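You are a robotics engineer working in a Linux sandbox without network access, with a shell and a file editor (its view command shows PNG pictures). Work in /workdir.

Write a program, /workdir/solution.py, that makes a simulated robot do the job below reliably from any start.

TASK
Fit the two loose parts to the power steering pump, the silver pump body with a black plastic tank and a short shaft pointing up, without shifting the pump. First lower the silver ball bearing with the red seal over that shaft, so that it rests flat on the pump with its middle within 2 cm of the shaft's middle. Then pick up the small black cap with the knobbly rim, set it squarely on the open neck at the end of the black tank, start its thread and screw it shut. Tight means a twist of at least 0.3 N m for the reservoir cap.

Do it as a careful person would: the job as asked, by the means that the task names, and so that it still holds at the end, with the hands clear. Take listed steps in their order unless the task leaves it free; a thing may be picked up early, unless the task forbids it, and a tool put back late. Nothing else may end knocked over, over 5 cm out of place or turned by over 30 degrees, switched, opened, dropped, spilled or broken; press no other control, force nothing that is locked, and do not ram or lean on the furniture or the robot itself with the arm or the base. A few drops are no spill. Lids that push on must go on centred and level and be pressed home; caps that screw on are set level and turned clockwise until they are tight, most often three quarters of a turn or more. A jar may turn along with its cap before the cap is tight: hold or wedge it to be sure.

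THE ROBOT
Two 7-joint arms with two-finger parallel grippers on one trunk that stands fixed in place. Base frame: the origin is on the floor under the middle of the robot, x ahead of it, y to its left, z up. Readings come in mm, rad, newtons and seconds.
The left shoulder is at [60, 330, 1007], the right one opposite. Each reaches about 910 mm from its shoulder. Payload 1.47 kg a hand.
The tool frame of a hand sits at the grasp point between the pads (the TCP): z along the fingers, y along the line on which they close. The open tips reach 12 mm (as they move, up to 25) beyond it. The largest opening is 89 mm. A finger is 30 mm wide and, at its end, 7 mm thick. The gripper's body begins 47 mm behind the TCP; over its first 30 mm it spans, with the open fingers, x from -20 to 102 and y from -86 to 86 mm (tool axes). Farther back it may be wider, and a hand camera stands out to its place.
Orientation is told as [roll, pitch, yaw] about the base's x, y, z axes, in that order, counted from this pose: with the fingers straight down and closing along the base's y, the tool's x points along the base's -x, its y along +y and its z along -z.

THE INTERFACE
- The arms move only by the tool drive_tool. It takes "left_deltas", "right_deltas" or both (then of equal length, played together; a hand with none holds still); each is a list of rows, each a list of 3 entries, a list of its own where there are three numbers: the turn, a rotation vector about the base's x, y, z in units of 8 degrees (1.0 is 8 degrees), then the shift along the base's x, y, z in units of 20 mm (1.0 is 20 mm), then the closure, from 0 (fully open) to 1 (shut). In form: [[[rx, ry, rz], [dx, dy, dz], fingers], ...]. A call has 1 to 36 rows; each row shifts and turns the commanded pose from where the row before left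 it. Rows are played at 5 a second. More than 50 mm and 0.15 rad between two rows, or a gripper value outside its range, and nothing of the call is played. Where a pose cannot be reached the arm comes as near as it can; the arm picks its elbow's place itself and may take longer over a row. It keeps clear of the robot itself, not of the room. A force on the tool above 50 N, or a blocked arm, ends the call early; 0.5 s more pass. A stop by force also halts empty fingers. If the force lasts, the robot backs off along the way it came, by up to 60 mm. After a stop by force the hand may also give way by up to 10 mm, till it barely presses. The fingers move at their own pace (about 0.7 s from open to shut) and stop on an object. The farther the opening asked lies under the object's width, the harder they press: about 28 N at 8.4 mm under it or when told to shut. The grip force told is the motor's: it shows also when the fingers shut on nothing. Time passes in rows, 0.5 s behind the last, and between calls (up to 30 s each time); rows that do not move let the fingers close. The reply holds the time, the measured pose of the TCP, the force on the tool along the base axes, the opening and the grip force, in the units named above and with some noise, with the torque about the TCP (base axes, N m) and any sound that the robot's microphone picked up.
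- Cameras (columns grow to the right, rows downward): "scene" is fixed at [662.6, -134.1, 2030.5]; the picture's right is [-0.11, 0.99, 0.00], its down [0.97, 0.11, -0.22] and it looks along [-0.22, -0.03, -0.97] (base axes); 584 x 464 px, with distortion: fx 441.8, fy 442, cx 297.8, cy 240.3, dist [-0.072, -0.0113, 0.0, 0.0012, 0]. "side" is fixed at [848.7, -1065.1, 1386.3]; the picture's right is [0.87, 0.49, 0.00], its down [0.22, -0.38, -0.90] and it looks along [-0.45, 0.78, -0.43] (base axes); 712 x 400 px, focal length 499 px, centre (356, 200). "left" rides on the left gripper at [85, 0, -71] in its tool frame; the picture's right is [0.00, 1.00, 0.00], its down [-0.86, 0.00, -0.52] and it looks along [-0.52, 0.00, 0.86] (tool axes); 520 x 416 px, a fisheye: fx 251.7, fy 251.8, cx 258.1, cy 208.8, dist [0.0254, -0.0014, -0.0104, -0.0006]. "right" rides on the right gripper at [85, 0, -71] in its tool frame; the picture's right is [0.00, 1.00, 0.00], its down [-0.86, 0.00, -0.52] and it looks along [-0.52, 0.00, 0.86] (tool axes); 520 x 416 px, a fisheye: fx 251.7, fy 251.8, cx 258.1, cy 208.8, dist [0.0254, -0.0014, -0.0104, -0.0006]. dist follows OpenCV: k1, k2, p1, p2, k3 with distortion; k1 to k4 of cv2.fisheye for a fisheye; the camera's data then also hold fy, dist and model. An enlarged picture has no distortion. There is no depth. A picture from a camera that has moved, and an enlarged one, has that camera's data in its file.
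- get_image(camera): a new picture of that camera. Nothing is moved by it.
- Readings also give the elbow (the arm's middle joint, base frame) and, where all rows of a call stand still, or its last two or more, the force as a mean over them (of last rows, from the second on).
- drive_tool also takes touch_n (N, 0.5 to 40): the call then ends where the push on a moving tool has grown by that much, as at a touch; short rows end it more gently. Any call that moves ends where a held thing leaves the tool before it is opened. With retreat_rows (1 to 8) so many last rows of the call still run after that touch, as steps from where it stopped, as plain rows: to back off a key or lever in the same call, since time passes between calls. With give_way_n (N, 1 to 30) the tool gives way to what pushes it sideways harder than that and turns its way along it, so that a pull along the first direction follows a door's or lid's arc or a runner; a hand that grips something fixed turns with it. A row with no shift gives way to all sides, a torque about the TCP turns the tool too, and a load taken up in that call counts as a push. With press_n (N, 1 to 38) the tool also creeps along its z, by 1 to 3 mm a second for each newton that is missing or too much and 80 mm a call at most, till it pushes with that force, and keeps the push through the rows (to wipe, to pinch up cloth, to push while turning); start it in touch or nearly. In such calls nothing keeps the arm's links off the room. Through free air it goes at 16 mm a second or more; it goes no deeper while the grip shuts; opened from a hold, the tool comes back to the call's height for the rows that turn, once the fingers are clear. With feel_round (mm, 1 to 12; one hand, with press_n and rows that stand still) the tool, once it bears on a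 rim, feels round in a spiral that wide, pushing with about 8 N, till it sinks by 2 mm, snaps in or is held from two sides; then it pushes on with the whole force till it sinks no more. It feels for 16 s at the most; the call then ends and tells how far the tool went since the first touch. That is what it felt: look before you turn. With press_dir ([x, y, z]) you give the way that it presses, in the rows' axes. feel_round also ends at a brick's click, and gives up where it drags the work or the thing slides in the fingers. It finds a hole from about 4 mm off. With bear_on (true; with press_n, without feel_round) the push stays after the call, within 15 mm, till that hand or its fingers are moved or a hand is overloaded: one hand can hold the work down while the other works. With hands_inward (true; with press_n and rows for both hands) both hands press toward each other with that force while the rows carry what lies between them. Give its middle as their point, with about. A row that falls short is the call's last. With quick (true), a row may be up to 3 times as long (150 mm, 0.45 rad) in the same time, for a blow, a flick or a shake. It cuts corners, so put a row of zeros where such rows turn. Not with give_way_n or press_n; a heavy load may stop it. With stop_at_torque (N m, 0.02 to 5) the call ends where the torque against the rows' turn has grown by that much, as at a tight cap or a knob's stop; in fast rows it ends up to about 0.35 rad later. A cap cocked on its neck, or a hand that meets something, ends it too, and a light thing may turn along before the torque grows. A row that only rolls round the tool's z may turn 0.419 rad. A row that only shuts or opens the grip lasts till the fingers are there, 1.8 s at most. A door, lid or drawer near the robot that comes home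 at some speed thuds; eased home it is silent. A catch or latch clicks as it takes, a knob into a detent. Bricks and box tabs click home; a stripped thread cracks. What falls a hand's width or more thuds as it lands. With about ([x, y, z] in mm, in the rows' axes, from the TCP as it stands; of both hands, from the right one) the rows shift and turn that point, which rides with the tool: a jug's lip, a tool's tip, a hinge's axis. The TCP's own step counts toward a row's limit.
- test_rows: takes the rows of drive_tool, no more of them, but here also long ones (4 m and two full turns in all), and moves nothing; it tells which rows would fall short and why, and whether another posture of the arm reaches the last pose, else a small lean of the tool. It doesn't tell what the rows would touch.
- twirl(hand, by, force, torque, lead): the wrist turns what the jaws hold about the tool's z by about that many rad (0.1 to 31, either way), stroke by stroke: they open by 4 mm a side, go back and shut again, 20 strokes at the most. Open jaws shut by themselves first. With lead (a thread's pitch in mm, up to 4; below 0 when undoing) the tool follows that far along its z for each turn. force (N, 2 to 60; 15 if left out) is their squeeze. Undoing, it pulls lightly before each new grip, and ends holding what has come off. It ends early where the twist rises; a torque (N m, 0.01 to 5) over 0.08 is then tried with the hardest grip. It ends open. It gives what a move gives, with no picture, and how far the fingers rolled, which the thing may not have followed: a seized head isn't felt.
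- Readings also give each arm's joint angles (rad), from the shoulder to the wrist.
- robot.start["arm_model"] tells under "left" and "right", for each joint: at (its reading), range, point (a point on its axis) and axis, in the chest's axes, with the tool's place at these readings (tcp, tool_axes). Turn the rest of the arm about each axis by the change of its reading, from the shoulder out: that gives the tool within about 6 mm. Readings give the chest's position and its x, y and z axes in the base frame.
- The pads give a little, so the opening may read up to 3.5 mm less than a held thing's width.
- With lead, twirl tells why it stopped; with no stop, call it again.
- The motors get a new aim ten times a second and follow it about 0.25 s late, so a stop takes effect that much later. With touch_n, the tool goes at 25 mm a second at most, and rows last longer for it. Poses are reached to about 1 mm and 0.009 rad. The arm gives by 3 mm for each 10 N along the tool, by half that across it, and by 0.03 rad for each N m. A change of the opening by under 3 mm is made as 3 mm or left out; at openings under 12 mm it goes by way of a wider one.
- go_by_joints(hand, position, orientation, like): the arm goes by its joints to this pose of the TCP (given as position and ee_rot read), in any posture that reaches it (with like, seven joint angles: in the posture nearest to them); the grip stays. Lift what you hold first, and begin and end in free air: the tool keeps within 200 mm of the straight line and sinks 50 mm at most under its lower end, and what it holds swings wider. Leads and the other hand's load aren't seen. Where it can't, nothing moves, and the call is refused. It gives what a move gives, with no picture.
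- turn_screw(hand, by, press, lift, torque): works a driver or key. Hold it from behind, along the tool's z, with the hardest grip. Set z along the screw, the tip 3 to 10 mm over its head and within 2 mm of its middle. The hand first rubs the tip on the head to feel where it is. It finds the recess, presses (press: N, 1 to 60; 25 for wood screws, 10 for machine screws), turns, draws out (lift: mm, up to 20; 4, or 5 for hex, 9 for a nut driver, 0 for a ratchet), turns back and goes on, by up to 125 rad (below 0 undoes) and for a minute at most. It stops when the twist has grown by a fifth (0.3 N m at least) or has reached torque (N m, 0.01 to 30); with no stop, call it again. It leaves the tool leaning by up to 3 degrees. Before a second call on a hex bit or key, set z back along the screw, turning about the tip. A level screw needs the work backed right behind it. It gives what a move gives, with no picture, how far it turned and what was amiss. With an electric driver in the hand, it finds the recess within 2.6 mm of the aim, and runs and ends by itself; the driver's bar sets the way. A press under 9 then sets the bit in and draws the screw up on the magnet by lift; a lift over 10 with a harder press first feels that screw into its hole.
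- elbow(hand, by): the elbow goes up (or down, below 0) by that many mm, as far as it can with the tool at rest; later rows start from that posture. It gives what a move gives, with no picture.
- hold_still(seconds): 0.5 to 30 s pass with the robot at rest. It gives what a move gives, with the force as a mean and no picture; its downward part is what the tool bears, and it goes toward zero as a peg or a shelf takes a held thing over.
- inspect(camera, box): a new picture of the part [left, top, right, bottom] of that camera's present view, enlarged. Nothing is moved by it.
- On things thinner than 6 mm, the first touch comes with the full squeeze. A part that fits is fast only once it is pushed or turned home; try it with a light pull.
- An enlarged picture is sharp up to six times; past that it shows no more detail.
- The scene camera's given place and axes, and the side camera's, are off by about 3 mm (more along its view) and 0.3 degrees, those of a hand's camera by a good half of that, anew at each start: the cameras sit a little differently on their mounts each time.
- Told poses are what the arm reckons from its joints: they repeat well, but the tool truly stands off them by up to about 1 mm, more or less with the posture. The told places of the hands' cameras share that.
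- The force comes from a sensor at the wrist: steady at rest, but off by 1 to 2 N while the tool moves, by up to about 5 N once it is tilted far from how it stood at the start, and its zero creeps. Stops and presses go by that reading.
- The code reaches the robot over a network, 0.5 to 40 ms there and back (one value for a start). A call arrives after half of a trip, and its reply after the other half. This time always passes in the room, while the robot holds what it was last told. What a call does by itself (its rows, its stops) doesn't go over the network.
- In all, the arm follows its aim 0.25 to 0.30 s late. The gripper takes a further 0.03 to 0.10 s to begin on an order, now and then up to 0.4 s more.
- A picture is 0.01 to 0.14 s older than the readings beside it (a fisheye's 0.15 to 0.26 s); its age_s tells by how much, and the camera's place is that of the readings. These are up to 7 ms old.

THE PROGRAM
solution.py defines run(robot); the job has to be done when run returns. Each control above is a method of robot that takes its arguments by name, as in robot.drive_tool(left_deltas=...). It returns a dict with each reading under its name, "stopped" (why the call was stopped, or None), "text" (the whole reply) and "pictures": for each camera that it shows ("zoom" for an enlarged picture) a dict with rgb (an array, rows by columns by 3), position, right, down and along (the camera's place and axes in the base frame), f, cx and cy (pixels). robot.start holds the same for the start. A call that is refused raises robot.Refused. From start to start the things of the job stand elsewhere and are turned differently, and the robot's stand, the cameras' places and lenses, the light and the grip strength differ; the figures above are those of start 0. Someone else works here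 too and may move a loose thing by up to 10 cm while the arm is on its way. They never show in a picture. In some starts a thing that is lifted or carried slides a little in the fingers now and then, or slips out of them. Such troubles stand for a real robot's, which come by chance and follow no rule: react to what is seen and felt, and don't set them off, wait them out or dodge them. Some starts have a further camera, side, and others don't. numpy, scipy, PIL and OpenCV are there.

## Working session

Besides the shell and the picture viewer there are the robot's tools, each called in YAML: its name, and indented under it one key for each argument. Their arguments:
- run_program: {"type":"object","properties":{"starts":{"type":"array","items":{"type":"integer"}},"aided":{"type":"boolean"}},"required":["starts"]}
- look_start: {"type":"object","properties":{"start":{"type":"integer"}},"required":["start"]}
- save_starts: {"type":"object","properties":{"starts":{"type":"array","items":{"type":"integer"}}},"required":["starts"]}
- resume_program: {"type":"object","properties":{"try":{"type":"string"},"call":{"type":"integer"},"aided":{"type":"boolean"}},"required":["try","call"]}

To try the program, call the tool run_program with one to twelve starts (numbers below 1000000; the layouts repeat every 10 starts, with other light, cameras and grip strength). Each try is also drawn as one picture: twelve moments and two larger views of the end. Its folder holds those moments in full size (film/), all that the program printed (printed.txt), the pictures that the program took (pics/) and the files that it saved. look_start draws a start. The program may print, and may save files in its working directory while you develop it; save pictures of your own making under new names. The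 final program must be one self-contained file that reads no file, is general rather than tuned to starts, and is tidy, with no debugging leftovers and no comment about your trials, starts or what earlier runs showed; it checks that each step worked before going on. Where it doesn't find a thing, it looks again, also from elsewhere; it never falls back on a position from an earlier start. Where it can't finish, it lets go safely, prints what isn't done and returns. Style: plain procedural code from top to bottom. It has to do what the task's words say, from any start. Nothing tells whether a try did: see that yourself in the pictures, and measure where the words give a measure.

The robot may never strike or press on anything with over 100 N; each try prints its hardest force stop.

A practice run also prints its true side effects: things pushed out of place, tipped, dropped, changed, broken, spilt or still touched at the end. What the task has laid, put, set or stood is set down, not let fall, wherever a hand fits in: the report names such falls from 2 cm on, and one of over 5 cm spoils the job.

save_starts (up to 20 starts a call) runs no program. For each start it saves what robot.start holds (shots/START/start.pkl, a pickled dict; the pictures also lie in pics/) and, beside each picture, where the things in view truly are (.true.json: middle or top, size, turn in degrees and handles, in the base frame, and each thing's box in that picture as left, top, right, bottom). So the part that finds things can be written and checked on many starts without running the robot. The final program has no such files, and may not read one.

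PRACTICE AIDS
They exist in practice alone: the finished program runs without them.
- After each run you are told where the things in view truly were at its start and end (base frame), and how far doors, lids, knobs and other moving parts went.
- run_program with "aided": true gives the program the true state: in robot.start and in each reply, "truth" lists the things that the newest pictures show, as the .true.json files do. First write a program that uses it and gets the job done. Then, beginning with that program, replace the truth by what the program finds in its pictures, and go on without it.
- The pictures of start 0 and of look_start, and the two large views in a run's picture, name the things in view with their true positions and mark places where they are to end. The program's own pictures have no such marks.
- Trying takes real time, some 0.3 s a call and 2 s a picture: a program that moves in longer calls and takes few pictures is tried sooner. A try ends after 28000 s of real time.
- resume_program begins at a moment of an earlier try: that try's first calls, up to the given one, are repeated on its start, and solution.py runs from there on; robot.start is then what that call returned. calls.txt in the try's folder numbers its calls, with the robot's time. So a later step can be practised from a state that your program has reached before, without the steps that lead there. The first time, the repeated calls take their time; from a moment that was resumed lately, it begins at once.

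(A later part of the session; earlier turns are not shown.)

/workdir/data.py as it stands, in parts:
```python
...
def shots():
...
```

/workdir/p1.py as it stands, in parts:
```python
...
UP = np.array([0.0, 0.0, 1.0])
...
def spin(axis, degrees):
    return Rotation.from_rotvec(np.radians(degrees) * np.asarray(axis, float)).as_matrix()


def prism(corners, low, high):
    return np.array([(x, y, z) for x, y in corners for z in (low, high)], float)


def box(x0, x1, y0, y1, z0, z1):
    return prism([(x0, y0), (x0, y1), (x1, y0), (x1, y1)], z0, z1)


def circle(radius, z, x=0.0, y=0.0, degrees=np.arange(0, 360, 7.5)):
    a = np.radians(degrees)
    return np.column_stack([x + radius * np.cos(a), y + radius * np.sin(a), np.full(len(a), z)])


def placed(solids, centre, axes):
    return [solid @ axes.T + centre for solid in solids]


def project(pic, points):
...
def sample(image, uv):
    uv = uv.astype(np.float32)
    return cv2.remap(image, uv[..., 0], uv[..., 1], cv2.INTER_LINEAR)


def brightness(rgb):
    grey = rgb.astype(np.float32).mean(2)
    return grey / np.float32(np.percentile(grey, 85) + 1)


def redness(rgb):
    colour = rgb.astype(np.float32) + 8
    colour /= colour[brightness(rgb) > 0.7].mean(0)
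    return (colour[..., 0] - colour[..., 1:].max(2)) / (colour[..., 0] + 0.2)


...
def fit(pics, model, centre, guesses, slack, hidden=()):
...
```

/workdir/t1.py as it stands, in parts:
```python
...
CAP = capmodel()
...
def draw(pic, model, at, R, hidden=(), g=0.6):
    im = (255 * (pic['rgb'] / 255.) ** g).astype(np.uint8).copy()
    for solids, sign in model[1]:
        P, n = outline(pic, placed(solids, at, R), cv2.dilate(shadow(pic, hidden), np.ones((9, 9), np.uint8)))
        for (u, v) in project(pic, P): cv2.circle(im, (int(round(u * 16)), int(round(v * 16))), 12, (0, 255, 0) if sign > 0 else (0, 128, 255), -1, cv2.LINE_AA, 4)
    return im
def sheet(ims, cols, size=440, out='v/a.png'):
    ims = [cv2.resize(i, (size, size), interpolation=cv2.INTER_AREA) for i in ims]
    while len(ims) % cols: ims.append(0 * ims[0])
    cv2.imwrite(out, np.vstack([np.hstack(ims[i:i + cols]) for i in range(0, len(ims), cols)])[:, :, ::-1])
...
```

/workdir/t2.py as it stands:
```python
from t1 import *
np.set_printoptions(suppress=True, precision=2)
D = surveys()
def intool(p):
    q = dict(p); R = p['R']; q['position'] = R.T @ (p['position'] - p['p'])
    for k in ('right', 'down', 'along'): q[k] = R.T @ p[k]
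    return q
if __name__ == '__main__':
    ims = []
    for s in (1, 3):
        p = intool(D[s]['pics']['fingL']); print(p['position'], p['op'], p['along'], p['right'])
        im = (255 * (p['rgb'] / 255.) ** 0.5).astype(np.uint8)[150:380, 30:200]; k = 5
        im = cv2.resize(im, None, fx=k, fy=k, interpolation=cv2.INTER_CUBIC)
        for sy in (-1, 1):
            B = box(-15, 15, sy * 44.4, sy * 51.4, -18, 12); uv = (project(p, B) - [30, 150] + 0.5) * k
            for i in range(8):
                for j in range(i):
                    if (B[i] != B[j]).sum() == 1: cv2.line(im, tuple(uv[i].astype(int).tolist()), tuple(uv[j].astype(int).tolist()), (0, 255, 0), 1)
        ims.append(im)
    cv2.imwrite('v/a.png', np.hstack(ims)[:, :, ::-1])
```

View /workdir/v/a.png

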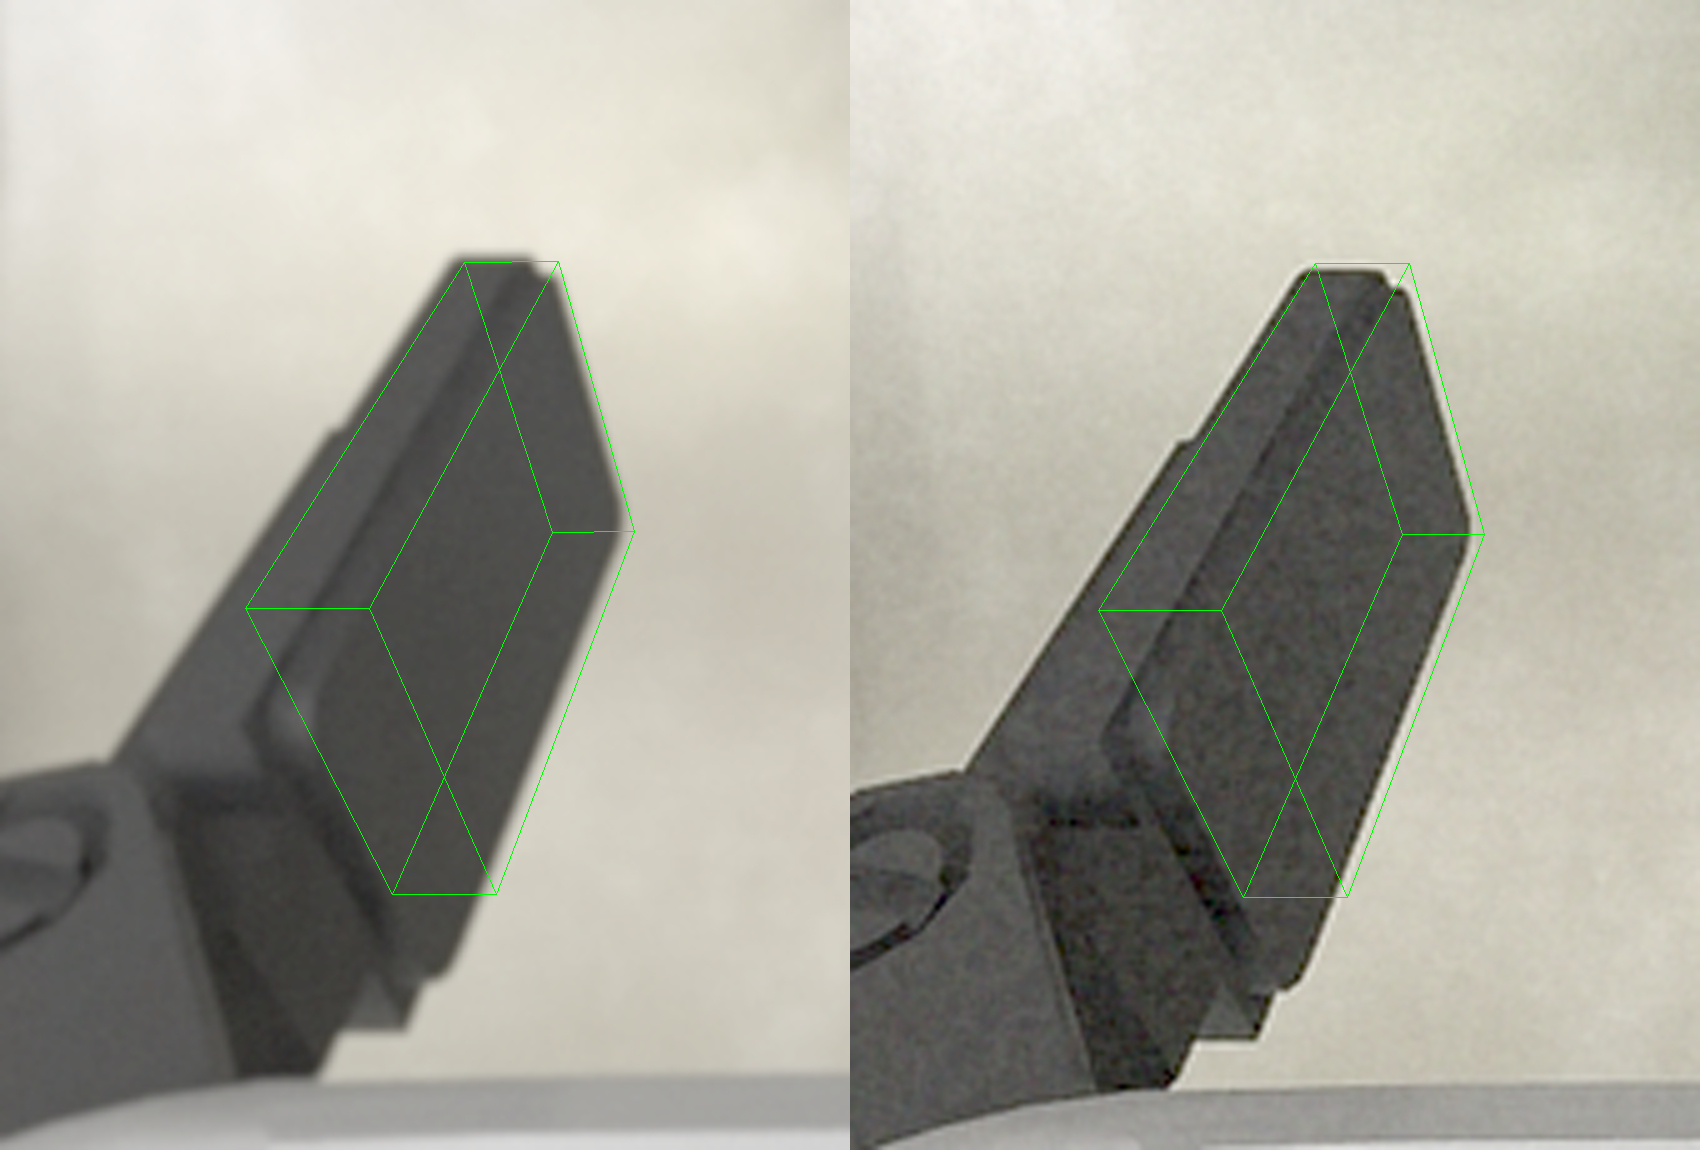

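```bash
cd /workdir; cat > t3.py <<'EOF'
from t2 import *
from scipy.optimize import minimize
def fingers(yo=52.0, yi=44.8, xp=14.3, zp=11.3, x=15, z=12, ym=46.2):
    return (brightness, [([b for s in (-1, 1) for b in (box(-x, x, s * ym, s * yo, -25, z), box(-xp, xp, s * yi, s * ym, -25, zp))], 1)])
HID = [box(-25, 25, s * 50, s * 70, -45, -6) for s in (-1, 1)] + [box(-25, 0, s * 35, s * 60, -45, -20) for s in (-1, 1)]
def cal(d, m): return fit([intool(d['pics']['fingL'])], m, np.zeros(3), [np.eye(3)], [3, 3, 3, .2, .2, .2], HID)
def neckm(r=15.5, L=8, ch=0.8): return (brightness, [([np.vstack([circle(r - ch, 0), circle(r, ch), circle(r, L)])], 1)])
NH = [box(-30, 30, -60, 60, 6.5, 60)]
def shifted(p, e):
    q = dict(p); q['position'] = p['position'] - p['R'] @ e; return q
RN = np.column_stack([[0, 0, 1], [-1, 0, 0], [0, -1, 0]])
if __name__ == '__main__':
    def cost(v): return -np.mean([cal(d, fingers(*v))[0] for d in list(D.values())[:5]])
    v = np.array([52.0, 44.8, 14.3, 11.3])
    best = cost(v)
    for step in (0.4, 0.2, 0.1):
        for i in range(4):
            for sg in (1, -1):
                while True:
                    w = v.copy(); w[i] += sg * step; c = cost(w)
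                    if c < best - 1e-4: best, v = c, w
                    else: break
    print(v, best); ims = []
    for s, d in D.items():
        q, e, R = cal(d, fingers(*v)); out = []
        if s < 2: ims.append(draw(intool(d['pics']['fingL']), fingers(*v), e, R, HID))
        for ee in (0 * e, e):
            P = {k: shifted(p, ee) for k, p in d['pics'].items()}
            qc, at, _ = fit([P['c0'], P['c1']], CAP, d['c'], [spin(UP, a) for a in (0, 15, 30)], [12, 12, 12, .1, .1, 30])
            n0 = d['pump'] + [-46, 106.5, 4.3]
            qn, an, Rn = fit([P['neck0'], P['neck1'], P['neck2']], neckm(), n0, [RN], [6, 6, 6, 5, .1, .1], placed(NH, n0, RN))
            out += [round(qc, 2), at - d['c'], round(qn, 2), an - n0]
        if s < 2: ims += [draw(P[k], neckm(), an, Rn, placed(NH, n0, RN)) for k in ('neck0', 'neck1', 'neck2')]
        print(s, round(q, 2), e, *out, np.degrees(Rn[0, 2]).round(2))
    sheet(ims, 4)
EOF
python3 t3.py
```

```text
[52.8 44.8 14.3 11.7] -0.9074899503517871
0 0.88 [-2.4  -0.23  0.05] 0.77 [0.56 1.08 0.03] 0.76 [0.56 0.64 0.87] 0.79 [ 0.33 -1.11 -0.13] 0.79 [ 0.39 -1.52  1.28] 0.26
1 0.87 [-0.02 -0.03  0.64] 0.62 [ 0.21 -0.24 -0.47] 0.57 [ 0.41 -0.75  0.07] 0.64 [ 0.18 -0.01 -0.15] 0.58 [ 0.45 -0.56  0.26] -0.17
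2 0.92 [-0.3  -1.91 -0.12] 0.76 [ 0.77 -0.35  0.23] 0.54 [ 0.96 -0.23  0.52] 0.78 [-1.14 -0.67  0.13] 0.53 [-1.2  -0.55  0.53] -0.16
3 0.93 [-2.45 -1.24  1.83] 0.63 [ 1.49  0.31 -0.8 ] 0.8 [ 1.26 -0.05 -0.2 ] 0.75 [ 0.26 -1.26 -0.03] 0.79 [ 0.02 -1.5   0.53] -0.27
4 0.93 [ 0.83 -1.7  -1.84] 0.68 [ 1.84 -0.72  0.32] 0.61 [ 2.08 -0.9   0.34] 0.77 [ 0.14 -0.6  -0.58] 0.62 [ 0.15 -0.92 -0.19] -0.09
5 0.93 [ 1.61  1.21 -2.4 ] 0.57 [-0.98 -1.23  1.42] 0.63 [-1.09 -1.48  1.19] 0.8 [ 0.24 -0.55  0.32] 0.65 [ 0.48 -1.02  0.82] 0.4
6 0.93 [-2.05  0.5   0.73] 0.71 [-0.93  0.64 -1.19] 0.55 [-0.95  0.16 -0.2 ] 0.68 [-0.45 -0.97 -0.97] 0.55 [-0.42 -1.39  0.14] -0.18
7 0.88 [-4.39 -1.43  0.01] 0.69 [ 1.42  2.68 -0.25] 0.82 [ 1.39  2.1  -0.26] 0.79 [-0.01 -1.4  -0.51] 0.87 [ 0.04 -1.86  0.58] 0.04
```

View /workdir/v/a.png

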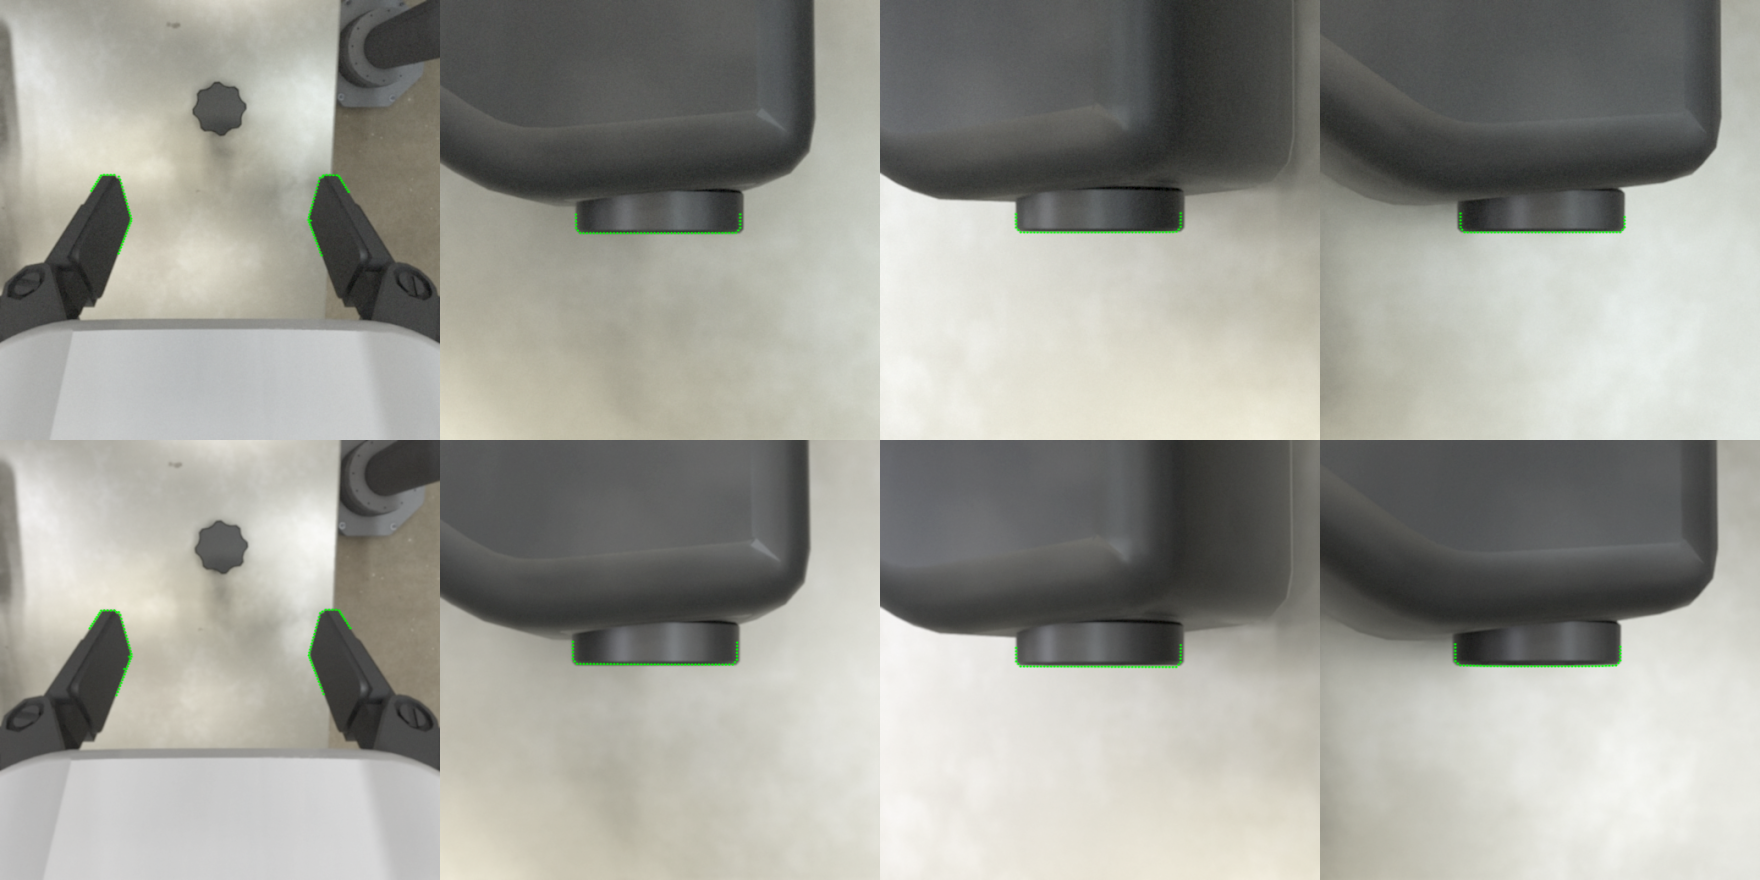

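```bash
cd /workdir; cat > t4.py <<'EOF'
from t3 import *
FING = fingers(52.8, 44.8, 14.3, 11.7)
def descend(cost, v, steps=(0.4, 0.2, 0.1)):
    v = np.array(v, float); best = cost(v)
    for step in steps:
        for i in range(len(v)):
            for sg in (1, -1):
                while True:
                    w = v.copy(); w[i] += sg * step; c = cost(w)
                    if c < best - 1e-4: best, v = c, w
                    else: break
    return v, best
if __name__ == '__main__':
    E = {s: cal(d, FING)[1] + [0.64, 0, 0.56] for s, d in D.items()}
    def nf(s, v):
        d = D[s]; n0 = d['pump'] + [-46, 106.5, 4.3]
        return fit([shifted(d['pics'][k], E[s]) for k in ('neck0', 'neck1', 'neck2')], neckm(v[0], 8, v[1]), n0, [RN], [6, 6, 6, 5, .1, .1], placed(NH, n0, RN))
    v, b = descend(lambda v: -np.mean([nf(s, v)[0] for s in (0, 1, 2, 3)]), [15.8, 0.8], (0.2, 0.1)); print(v, b)
    for s in D: q, at, R = nf(s, v); print(s, round(q, 2), at - D[s]['pump'], np.degrees(R[0, 2]).round(2))
    ims = [cv2.resize((255 * (D[s]['pics'][k]['rgb'][60:460, 60:460] / 255.) ** 0.7).astype(np.uint8), None, fx=1.5, fy=1.5) for s in (0, 2) for k in ('shaft0', 'shaft1', 'shaft2')]
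    sheet(ims, 3, 600)
EOF
python3 t4.py
```

```text
[15.8  0.7] -0.7311286015378722
0 0.81 [-45.68 105.8    4.81] 0.26
1 0.66 [-45.62 106.74   3.98] -0.12
2 0.62 [-47.13 106.76   4.21] -0.15
3 0.83 [-46.03 105.82   4.06] -0.29
4 0.67 [-45.68 106.39   3.31] -0.29
5 0.69 [-45.64 106.29   4.35] 0.4
6 0.6 [-46.31 105.93   3.7 ] -0.16
7 0.89 [-46.06 105.46   4.16] 0.07
```

View /workdir/v/a.png

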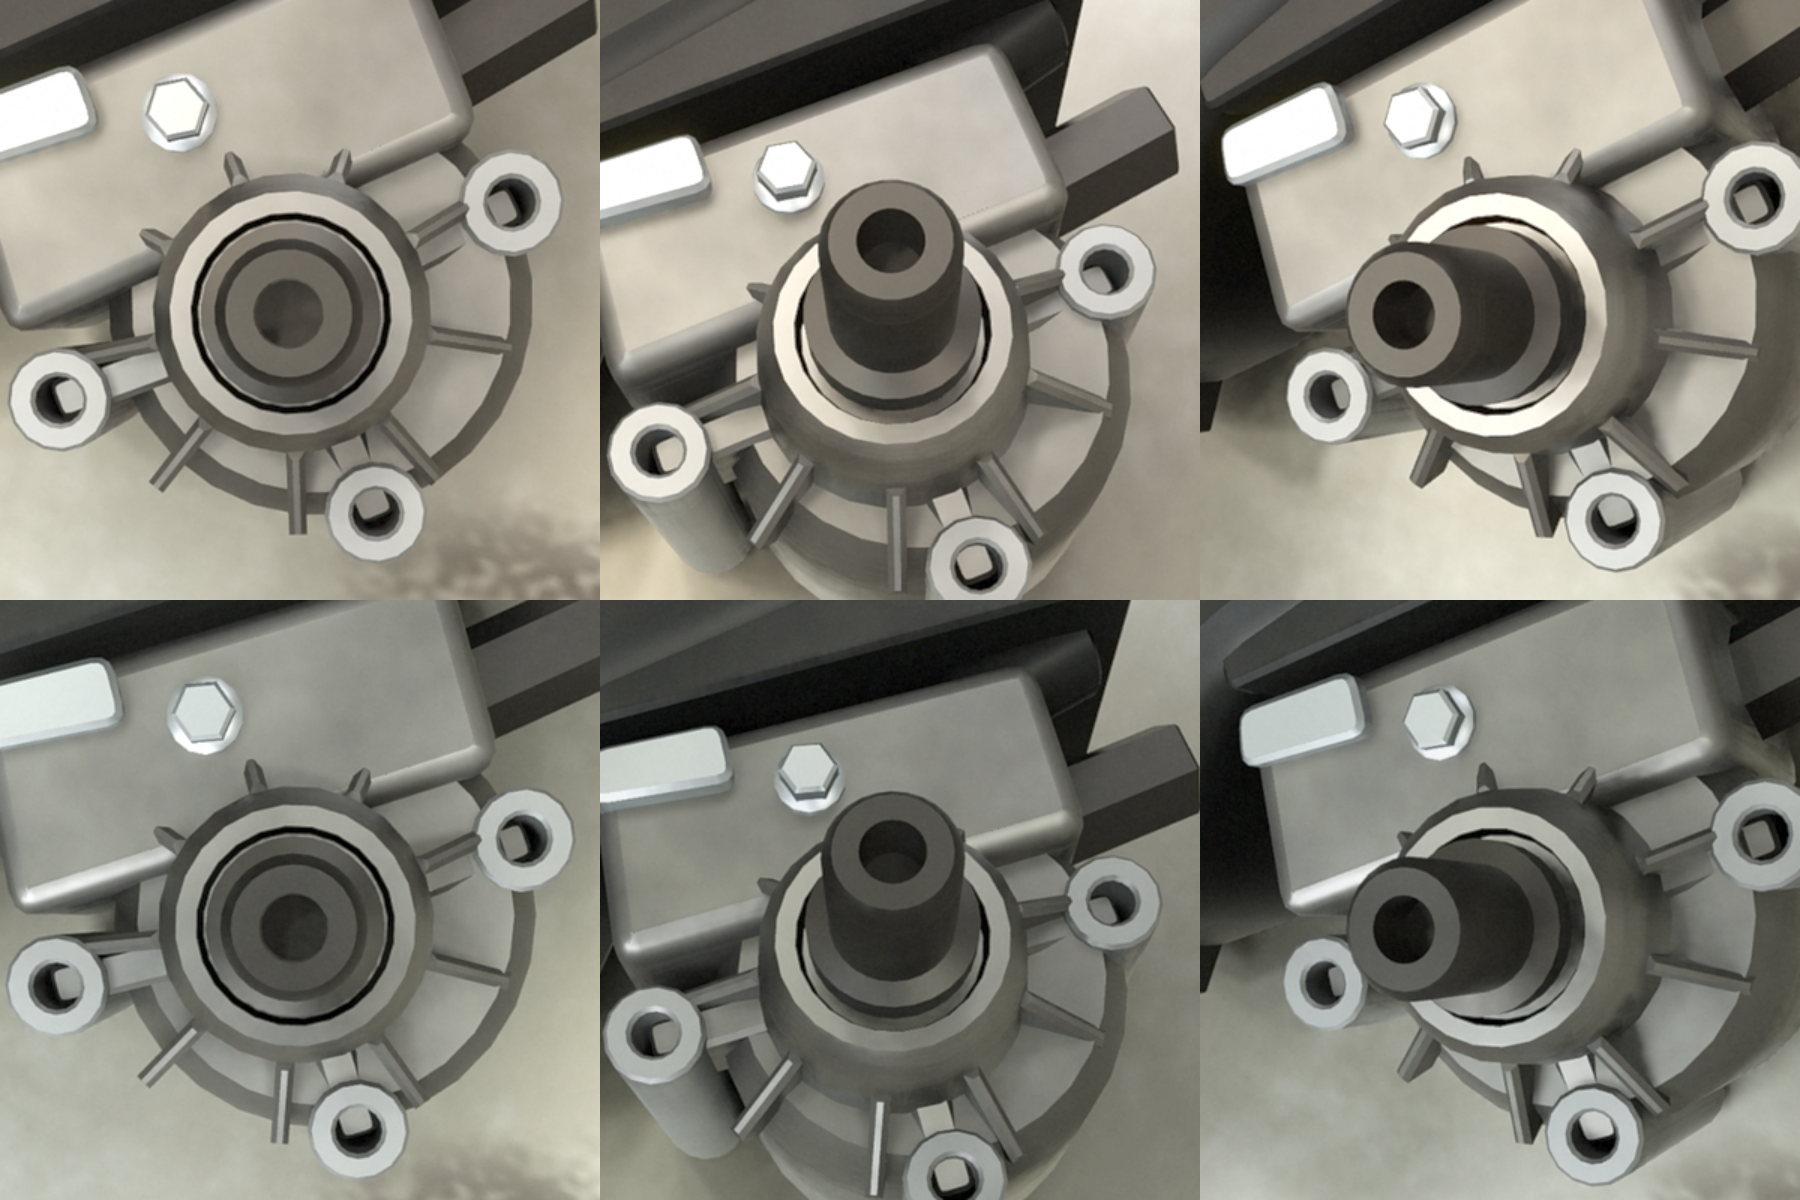

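```bash
cd /workdir; cat > t5.py <<'EOF'
from t4 import *
def shaftm(v):
    ri, ro, rh, zt, re, rb, ze = v[:7]; ears = np.reshape(v[7:], (3, 2))
    return (brightness, [([circle(ri, 0)], 1), ([circle(ro, 0)], -1), ([circle(rh, zt)] + [circle(rb, ze, *e) for e in ears], 1), ([circle(re, ze, *e) for e in ears], -1)])
def sf(s, v, tags=('shaft0', 'shaft1', 'shaft2'), off=0, yaw=0):
    d = D[s]
    return fit([d['pics'][k] for k in tags], shaftm(v), d['pump'] + [-21.8, -66.5, 40] + off, [spin(UP, yaw)], [10, 10, 10, .05, .05, 4])
if __name__ == '__main__':
    v = [15, 17.7, 4.4, 29.5, 7.7, 4, -18.5, -25.3, 33.4, -28.3, -21.6, 26.7, -24.6]
    v, b = descend(lambda v: -np.mean([sf(s, v)[0] for s in (0, 3)]), v, (0.6, 0.2)); print(v, b)
    rng = np.random.default_rng(0); ims = []
    for s in D:
        q, at, R = sf(s, v); out = [round(q, 2), at - D[s]['pump'], np.degrees(R[1, 0]).round(1)]
        if s in (1, 4): ims += [draw(D[s]['pics'][k], shaftm(v), at, R) for k in ('shaft0', 'shaft1')]
        for k in range(3):
            q, a1, R = sf(s, v, ['shaft0'], rng.normal(0, 6, 3), rng.normal(0, 3)); out += [round(q, 2), a1 - at]
        print(s, *out)
    sheet(ims, 4)
EOF
time python3 t5.py
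```

```text
[ 15.   18.1   4.4  30.5   7.1   3.4 -19.3 -25.3  33.4 -28.3 -21.6  26.7
 -24. ] -0.4448946548643964
0 0.5 [-22.01 -64.4   40.22] 2.3 0.62 [ 0.04 -0.01 -0.81] 0.62 [ 0.04 -0.01 -0.81] 0.62 [ 0.04 -0.01 -0.82]
1 0.42 [-25.62 -67.04  39.09] 2.3 0.6 [ 0.18 -0.19 -0.56] 0.6 [ 0.19 -0.19 -0.59] 0.6 [ 0.19 -0.19 -0.58]
2 0.49 [-23.59 -65.46  40.04] 2.4 0.62 [ 0.01 -0.08 -0.69] 0.62 [ 0.02 -0.07 -0.73] 0.62 [ 0.02 -0.07 -0.73]
3 0.39 [-23.32 -68.12  41.22] 2.4 0.61 [-0.07  0.05  2.24] 0.62 [-0.07  0.05  2.25] 0.62 [-0.07  0.05  2.24]
4 0.44 [-23.01 -64.75  40.72] 2.3 0.62 [-0.22  0.13 -0.15] 0.62 [-0.22  0.13 -0.26] 0.62 [-0.22  0.13 -0.24]
5 0.47 [-21.07 -66.29  39.96] 2.5 0.6 [0.03 0.08 0.36] 0.6 [0.04 0.08 0.3 ] 0.6 [0.04 0.08 0.29]
6 0.24 [-24.13 -67.2   39.45] 2.0 0.6 [ 0.   -0.18 -3.79] 0.62 [ 0.   -0.17 -4.01] 0.63 [ 0.   -0.17 -3.95]
7 0.41 [-24.14 -67.47  38.88] 2.3 0.62 [-0.11 -0.07 -1.89] 0.62 [-0.11 -0.07 -1.9 ] 0.62 [-0.11 -0.07 -1.89]
real	1m7.115s
user	1m5.241s
sys	0m1.541s
```

View /workdir/v/a.png

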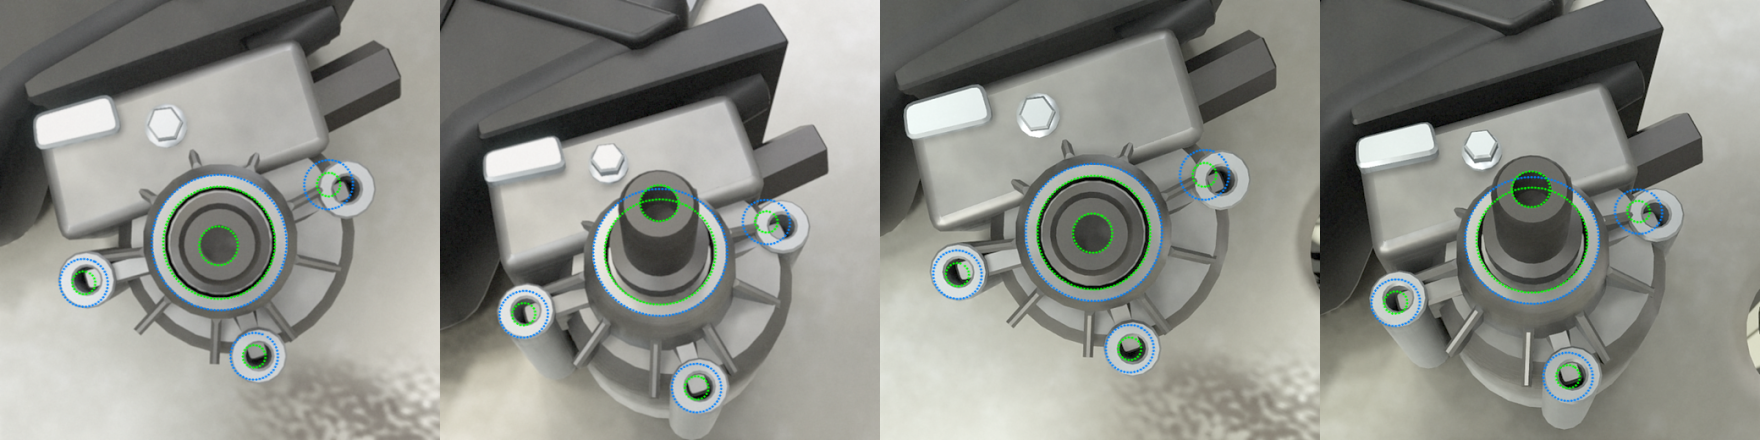

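```bash
cd /workdir; cat > t6.py <<'EOF'
from t5 import *
boss = (brightness, [([circle(15, 0)], 1), ([circle(18.1, 0)], -1), ([circle(4.4, 30)], 1)])
def ear(a, b): return (brightness, [([circle(b, 0)], 1), ([circle(a, 0)], -1)])
E = []
for s in (0, 2, 4, 5):
    d = D[s]; pics = [d['pics'][k] for k in ('shaft0', 'shaft1', 'shaft2')]
    q, at, R = fit(pics, boss, d['pump'] + [-21.8, -66.5, 40], [np.eye(3)], [4, 4, 4, .05, .05, .05])
    row = []
    for e in ((-26.5, 32, -19), (-27, -23, -19), (27, -27, -19)):
        best = max([(*fit(pics, ear(a, b), at + e, [np.eye(3)], [3, 3, 3, .05, .05, .05]), a, b) for a in (7.4, 7.8) for b in (3.8, 4.2)], key=lambda r: r[0])
        row.append([*(best[1] - at), best[0], best[3], best[4]])
    E.append(row)
print(np.mean(E, 0), np.std(E, 0))
EOF
python3 t6.py
```

```text
[[-25.5   31.96 -18.31   0.64   7.8    4.1 ]
 [-26.79 -23.56 -18.65   0.68   7.8    4.2 ]
 [ 28.31 -28.04 -18.52   0.64   7.8    4.  ]] [[0.08 0.1  0.32 0.02 0.   0.17]
 [0.09 0.08 0.15 0.03 0.   0.  ]
 [0.16 0.11 0.22 0.03 0.   0.2 ]]
```

save_starts:
  starts: [20,21,22,23,24,25,26,27,28,29,30,31,32,33,34,35,36,37,38,39]

```text
shots/20: start.pkl, pics/000_scene.true.json, pics/000_right.true.json, pics/000_left.true.json, pics/000_side.true.json
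shots/21: start.pkl, pics/000_scene.true.json, pics/000_right.true.json, pics/000_left.true.json, pics/000_side.true.json
shots/22: start.pkl, pics/000_scene.true.json, pics/000_right.true.json, pics/000_left.true.json, pics/000_side.true.json
shots/23: start.pkl, pics/000_scene.true.json, pics/000_right.true.json, pics/000_left.true.json, pics/000_side.true.json
shots/24: start.pkl, pics/000_scene.true.json, pics/000_right.true.json, pics/000_left.true.json, pics/000_side.true.json
shots/25: start.pkl, pics/000_scene.true.json, pics/000_right.true.json, pics/000_left.true.json, pics/000_side.true.json
shots/26: start.pkl, pics/000_scene.true.json, pics/000_right.true.json, pics/000_left.true.json, pics/000_side.true.json
shots/27: start.pkl, pics/000_scene.true.json, pics/000_right.true.json, pics/000_left.true.json, pics/000_side.true.json
shots/28: start.pkl, pics/000_scene.true.json, pics/000_right.true.json, pics/000_left.true.json, pics/000_side.true.json
shots/29: start.pkl, pics/000_scene.true.json, pics/000_right.true.json, pics/000_left.true.json, pics/000_side.true.json
shots/30: start.pkl, pics/000_scene.true.json, pics/000_right.true.json, pics/000_left.true.json, pics/000_side.true.json
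shots/31: start.pkl, pics/000_scene.true.json, pics/000_right.true.json, pics/000_left.true.json, pics/000_side.true.json
shots/32: start.pkl, pics/000_scene.true.json, pics/000_right.true.json, pics/000_left.true.json, pics/000_side.true.json
shots/33: start.pkl, pics/000_scene.true.json, pics/000_right.true.json, pics/000_left.true.json, pics/000_side.true.json
shots/34: start.pkl, pics/000_scene.true.json, pics/000_right.true.json, pics/000_left.true.json, pics/000_side.true.json
shots/35: start.pkl, pics/000_scene.true.json, pics/000_right.true.json, pics/000_left.true.json, pics/000_side.true.json
shots/36: start.pkl, pics/000_scene.true.json, pics/000_right.true.json, pics/000_left.true.json, pics/000_side.true.json
shots/37: start.pkl, pics/000_scene.true.json, pics/000_right.true.json, pics/000_left.true.json, pics/000_side.true.json
shots/38: start.pkl, pics/000_scene.true.json, pics/000_right.true.json, pics/000_left.true.json, pics/000_side.true.json
shots/39: start.pkl, pics/000_scene.true.json, pics/000_right.true.json, pics/000_left.true.json, pics/000_side.true.json
```

```bash
cd /workdir; cat > t7.py <<'EOF'
from t4 import *
TANK = [prism([(-49, 94), (-51, 155), (-44, 162), (2, 164), (58, 127), (65, 100)], -62, -12),
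        prism([(-59, 84), (-59, 92), (70, 101), (86, 94), (86, 88)], -76, -5),
        prism([(-42, 85), (-28, 67), (17, 64), (82, 87)], -62, -12),
        prism([(17, 64), (67, 22), (83, 25), (81, 87)], -62, -12),
        prism([(12, 60), (18, 65), (87, 0), (78, -10)], -76, -15)]
BODY = [prism([(-16, 41), (11, 60), (57, 1), (36, -16)], -80, -14), prism(circle(44, 0, degrees=np.arange(0, 360, 30))[:, :2], -80, -18), box(45, 68, -28, 5, -60, -35)]
TM = (brightness, [(TANK, 1)])
if __name__ == '__main__':
    ims = []
    for s in (0, 1, 2, 3):
        d = D[s]; seat = d['pump'] + [-21.8, -66.5, 40]
        for k in ('pumpR', 'pumpL'):
            H = placed(BODY, seat, np.eye(3))
            q, at, R = fit([d['pics'][k]], TM, seat, [np.eye(3)], [20, 20, 20, .05, .05, 4], H); print(s, k, round(q, 2), at - seat, np.degrees(R[1, 0]).round(1))
            if s < 2: ims.append(draw(d['pics'][k], TM, seat, np.eye(3), H))
    sheet(ims, 4)
EOF
python3 t7.py
```

```text
0 pumpR 0.41 [3.29 2.73 2.67] 0.5
0 pumpL 0.58 [2.66 1.78 3.72] -0.2
1 pumpR 0.5 [-0.48 -0.49  1.01] 0.7
1 pumpL 0.57 [2.35 1.21 2.82] -0.1
2 pumpR 0.44 [2.02 1.58 2.29] 0.7
2 pumpL 0.57 [2.15 1.68 3.29] -0.4
3 pumpR 0.49 [ 1.91 -1.19  5.93] 0.7
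3 pumpL 0.59 [3.66 1.42 1.98] -0.4
```

View /workdir/v/a.png

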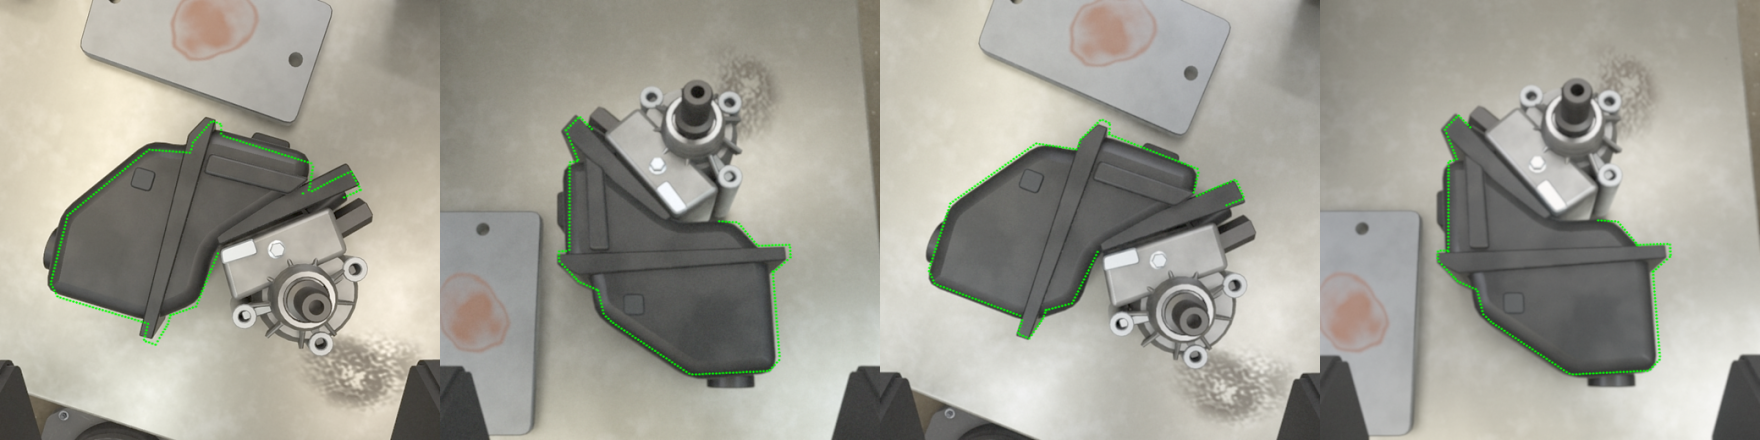

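```bash
cd /workdir; cat > p2.py <<'EOF'
from p1 import *
TANK = [prism([(-47, 95), (-49, 156), (-42, 163), (4, 165), (60, 128), (67, 101)], -62, -9),
        prism([(-57, 85), (-57, 93), (72, 102), (88, 95), (88, 89)], -76, -2),
        prism([(-40, 86), (-26, 68), (19, 65), (84, 88)], -62, -9),
        prism([(19, 65), (69, 23), (85, 26), (83, 88)], -62, -9),
        prism([(14, 61), (20, 66), (89, 1), (80, -9)], -76, -12)]
BODY = [prism([(-16, 41), (11, 60), (57, 1), (36, -16)], -80, -14), box(45, 68, -28, 5, -60, -35),
        prism(circle(46, 0, degrees=np.arange(0, 360, 30))[:, :2], -80, -18)]
CELL = 3.0
AREA = np.stack(np.meshgrid(np.arange(250, 1100, CELL), np.arange(-900, 900, CELL), indexing='ij'), -1)


def plan_view(pic, image, height):
    uv = project(pic, np.dstack([AREA, np.full(AREA.shape[:2], height)]))
    return sample(image, uv)


def peaks(score, count, apart):
    score, found = score.copy(), []
    for _ in range(count):
        row, column = np.unravel_index(score.argmax(), score.shape)
        found.append((float(score[row, column]), AREA[row, column]))
        score[np.linalg.norm(AREA - AREA[row, column], axis=2) < apart] = -np.inf
    return found


def spot_pump(pic):
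    image = np.sqrt(np.minimum(brightness(pic['rgb']), 1))
    plans = [(height, plan_view(pic, image, height)) for height in range(750, 1100, 60)]
    found = []
    for yaw in range(0, 360, 6):
        dark = np.zeros((131, 131), np.uint8)
        for solid in placed(TANK, 0, spin(UP, yaw)):
            cv2.fillConvexPoly(dark, cv2.convexHull(np.round(solid[:, 1::-1] / CELL + 65).astype(np.int32)), 1)
        band = cv2.dilate(dark, cv2.getStructuringElement(cv2.MORPH_ELLIPSE, (11, 11))) - dark
        kernels = [(k / k.sum()).astype(np.float32) for k in (band, dark)]
        for height, plan in plans:
            around, inside = (cv2.filter2D(plan, -1, k) for k in kernels)
            score, place = peaks((around - inside) , 1, 1)[0]
            found.append((score, np.append(place, height + 25), yaw))
    return sorted(found, key=lambda f: -f[0])


def ring_samples(plan, radius, count=16):
    return np.array([np.roll(plan, np.round(p[:2] / CELL).astype(int), (0, 1))
                     for p in circle(radius, 0, degrees=np.arange(count) * 360 / count)])


def spot_bearing(pic, height):
    plan = plan_view(pic, cv2.GaussianBlur(redness(pic['rgb']), (0, 0), 0.7), height)
    rise = ring_samples(plan, 22) - np.maximum(ring_samples(plan, 9), ring_samples(plan, 35))
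    return peaks(np.sort(rise, 0)[3], 3, 50)
EOF
cat > t8.py <<'EOF'
from p2 import *; from data import *; import time
np.set_printoptions(suppress=True, precision=1)
for s, (st, T) in shots().items():
    pic = st['pictures']['scene']; t = time.time()
    seat = np.array(T['power steering pump']['centre']) + [-21.8, -66.5, 40]
    f = spot_pump(pic); sc, P, yaw = f[0]; other = max(x[0] for x in f if np.linalg.norm(x[1][:2] - seat[:2]) > 60 or 20 < x[2] < 340)
    q, at, R = fit([pic], (brightness, [(TANK, 1)]), P, [spin(UP, yaw)], [40, 40, 40, .05, .05, 5], placed(BODY, P, spin(UP, yaw)))
    b = spot_bearing(pic, 876)
    print(s, round(sc, 2), round(other, 2), P - seat, yaw, round(q, 2), at - seat, np.degrees(R[1, 0]).round(1), '| b', round(b[0][0], 3), round(b[1][0], 3), b[0][1] - T['sealed ball bearing']['centre'][:2], round(time.time() - t, 1))
EOF
python3 t8.py
```

```text
Still running in the background as job /tmp/bash_jobs.1000/b02ef7b16056 (pid 3403).
```

```bash
cat /tmp/bash_jobs.1000/b02ef7b16056/stdout | head -50; kill -- -$(cat /tmp/bash_jobs.1000/b02ef7b16056/pid)
```

```text
(no output)
```

```bash
cd /workdir; python3 - <<'EOF'
s=open('p2.py').read()
a=s.index('def spot_pump'); b=s.index('def ring_samples')
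s=s[:a]+'''def spot_pump(pic):
    image = cv2.GaussianBlur(np.sqrt(np.minimum(brightness(pic['rgb']), 1)), (0, 0), 1)
    plans = [(height, plan_view(pic, image, height)[::2, ::2].copy()) for height in range(750, 1100, 60)]
    found = []
    for yaw in range(0, 360, 8):
        dark = np.zeros((65, 65), np.uint8)
        for solid in placed(TANK, 0, spin(UP, yaw)):
            cv2.fillConvexPoly(dark, cv2.convexHull(np.round(solid[:, 1::-1] / (2 * CELL) + 32).astype(np.int32)), 1)
        band = cv2.dilate(dark, np.ones((5, 5), np.uint8)) - dark
        kernel = (band / band.sum() - dark / dark.sum()).astype(np.float32)
        for height, plan in plans:
            _, score, _, (column, row) = cv2.minMaxLoc(cv2.filter2D(plan, -1, kernel))
            found.append((score, np.append(AREA[2 * row, 2 * column], height + 25), yaw))
    return sorted(found, key=lambda f: -f[0])


'''+s[b:]
open('p2.py','w').write(s)
EOF
timeout 300 python3 -u t8.py
```

```text
0 0.33 0.33 [-208.2 -705.5  135. ] 240 0.04 [-287.5 -649.1  118.6] -49.0 | b 0.089 0.002 [0. 5.] 5.8
1 0.36 0.36 [ 181.8 -755.5 -165. ] 240 0.02 [ 189.1 -708.  -190.3] -50.3 | b 0.194 0.002 [-6. -3.] 5.4
2 0.34 0.34 [-218.2 -755.5   75. ] 240 0.03 [-240.7 -731.1   64.8] -50.1 | b 0.126 0.001 [-3. -5.] 5.4
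3 0.3 0.3 [ -28.2  346.5 -165. ] 336 0.06 [ -82.5  260.1 -170.4] -22.3 | b 0.124 0.002 [-3.  0.] 5.4
4 0.32 0.32 [  43.8 -755.5 -165. ] 248 0.0 [  -3.8 -763.5 -157.9] -52.6 | b 0.273 0.002 [-5. -6.] 5.5
5 0.37 0.37 [-326.2 -351.5  135. ] 64 0.18 [-418.9 -253.6  172.4] 48.6 | b 0.215 0.003 [-3.  3.] 5.4
6 0.34 0.34 [ 393.8 -779.5 -165. ] 320 0.0 [ 393.8 -779.5 -165. ] -36.8 | b 0.048 0.002 [-1. -6.] 5.7
7 0.45 0.45 [363.8  80.5 -45. ] 296 0.24 [347.3 112.2 -37.9] -50.6 | b 0.279 0.002 [-3.  3.] 5.5
8 0.46 0.46 [ 325.8  330.5 -165. ] 296 0.0 [ 325.8  330.5 -165. ] -51.5 | b 0.047 0.001 [11.  3.] 5.4
9 0.5 0.5 [281.8 108.5  75. ] 312 0.0 [281.8 108.5  75. ] -42.6 | b 0.17 0.002 [-4. -1.] 5.5
10 0.4 0.4 [ 361.8  584.5 -105. ] 240 0.29 [ 395.7  528.2 -132.7] -51.1 | b 0.202 0.002 [-9.  5.] 6.1
11 0.45 0.45 [ 349.8  456.5 -165. ] 336 0.0 [ 349.8  456.5 -165. ] -23.3 | b 0.277 0.004 [-6.  0.] 5.5
12 0.45 0.45 [363.8 114.5 -45. ] 296 0.35 [345.1 119.2 -48.2] -51.4 | b 0.203 0.001 [-6. -5.] 5.5
13 0.45 0.45 [ 307.8  280.5 -165. ] 296 0.2 [ 331.4  351.9 -126.8] -51.2 | b 0.301 0.001 [-3.  3.] 5.6
14 0.49 0.49 [349.8 198.5  75. ] 328 0.26 [344.7 174.   41.9] -33.6 | b 0.298 0.003 [-2. -6.] 5.5
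15 0.3 0.3 [ 249.8  272.5 -165. ] 312 0.04 [ 150.5  197.5 -189.6] -36.7 | b 0.117 0.001 [-3. -6.] 5.6
16 0.34 0.34 [ 351.8  306.5 -165. ] 272 0.0 [ 351.8  306.5 -165. ] -57.3 | b 0.229 0.003 [2. 0.] 5.9
17 0.33 0.33 [ 105.8 -705.5 -165. ] 248 0.01 [ 174.9 -678.1 -173.8] -53.5 | b 0.122 0.001 [-9. -6.] 6.2
18 0.45 0.45 [307.8  54.5 135. ] 296 0.27 [278.6 114.6 163.1] -50.4 | b 0.223 0.003 [-1. -3.] 6.6
19 0.41 0.41 [ 317.8  372.5 -105. ] 240 0.12 [348.5 335.8 -92.9] -49.9 | b 0.163 0.006 [-4. -1.] 6.2
20 0.36 0.36 [ 361.8  182.5 -165. ] 240 0.14 [ 349.6  192.2 -168.1] -49.4 | b 0.195 0.005 [-3. -4.] 7.0
21 0.46 0.46 [ 349.8  450.5 -165. ] 336 0.0 [ 349.8  450.5 -165. ] -23.3 | b 0.288 0.001 [-6.  6.] 6.6
22 0.34 0.34 [-188.2 -755.5 -165. ] 248 0.01 [-209.7 -763.8 -152.9] -52.8 | b 0.131 0.002 [ -9. -11.] 5.7
23 0.34 0.34 [-352.2 -325.5  135. ] 160 0.04 [-337.2 -352.8  152.4] 19.2 | b 0.082 0.002 [0. 0.] 5.6
24 0.36 0.36 [ 349.8 -551.5 -105. ] 328 0.17 [ 342.4 -498.3 -127.3] -28.4 | b 0.238 0.003 [-5. -6.] 5.5
25 0.31 0.31 [ 165.8  314.5 -165. ] 304 0.13 [ 114.4  340.9 -160.3] -46.9 | b 0.026 0.002 [3. 0.] 5.4
26 0.42 0.42 [357.8 120.5  75. ] 264 0.13 [318.4 119.1  64.9] -57.0 | b 0.279 0.005 [-1.  0.] 5.5
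27 0.46 0.46 [399.8 596.5 -45. ] 336 0.0 [399.8 596.5 -45. ] -23.3 | b 0.202 0.002 [-6. -9.] 6.6
28 0.35 0.35 [ 133.8 -755.5 -105. ] 240 0.02 [  81.9 -753.7 -100. ] -49.0 | b 0.14 0.004 [-1. -3.] 6.5
29 0.33 0.33 [ 341.8  690.5 -165. ] 24 0.16 [ 283.6  639.2 -213. ] 25.1 | b 0.18 0.001 [-4.  2.] 6.6
30 0.41 0.41 [ 361.8  638.5 -165. ] 240 0.24 [ 389.1  615.2 -171.3] -49.5 | b 0.259 0.001 [0. 2.] 5.8
31 0.45 0.45 [307.8  72.5 135. ] 296 0.33 [303.5 151.  173.7] -49.8 | b 0.194 0.002 [0. 0.] 5.8
32 0.42 0.42 [ 363.8  246.5 -165. ] 264 0.08 [ 362.   267.4 -157.3] -57.0 | b 0.236 0.003 [-3.  7.] 6.4
33 0.43 0.43 [307.8 268.5 -45. ] 288 0.32 [338.1 276.6 -29.8] -54.6 | b 0.243 0.002 [-12.   3.] 6.7
34 0.41 0.41 [313.8  18.5 135. ] 288 0.14 [303.2  55.2 152.6] -54.1 | b 0.251 0.001 [-5.  3.] 5.8
35 0.32 0.32 [-158.2 -705.5 -165. ] 248 0.05 [-189.3 -693.  -169. ] -52.9 | b 0.066 0.001 [0. 3.] 5.7
36 0.42 0.42 [369.8   0.5  75. ] 256 0.09 [266.4  30.2  59.7] -54.7 | b 0.235 0.003 [-1. -6.] 5.6
37 0.45 0.45 [369.8 164.5 -45. ] 296 0.3 [362.4 246.1  -5.3] -49.0 | b 0.208 0.002 [-3.  6.] 5.5
38 0.44 0.44 [ 313.8  294.5 -165. ] 296 0.15 [ 314.1  342.9 -136.6] -49.1 | b 0.101 0.001 [ 2. -6.] 5.4
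39 0.4 0.4 [ 293.8 -755.5 -165. ] 232 0.0 [ 293.8 -755.5 -165. ] -45.1 | b 0.164 0.002 [-1. -4.] 5.4
```

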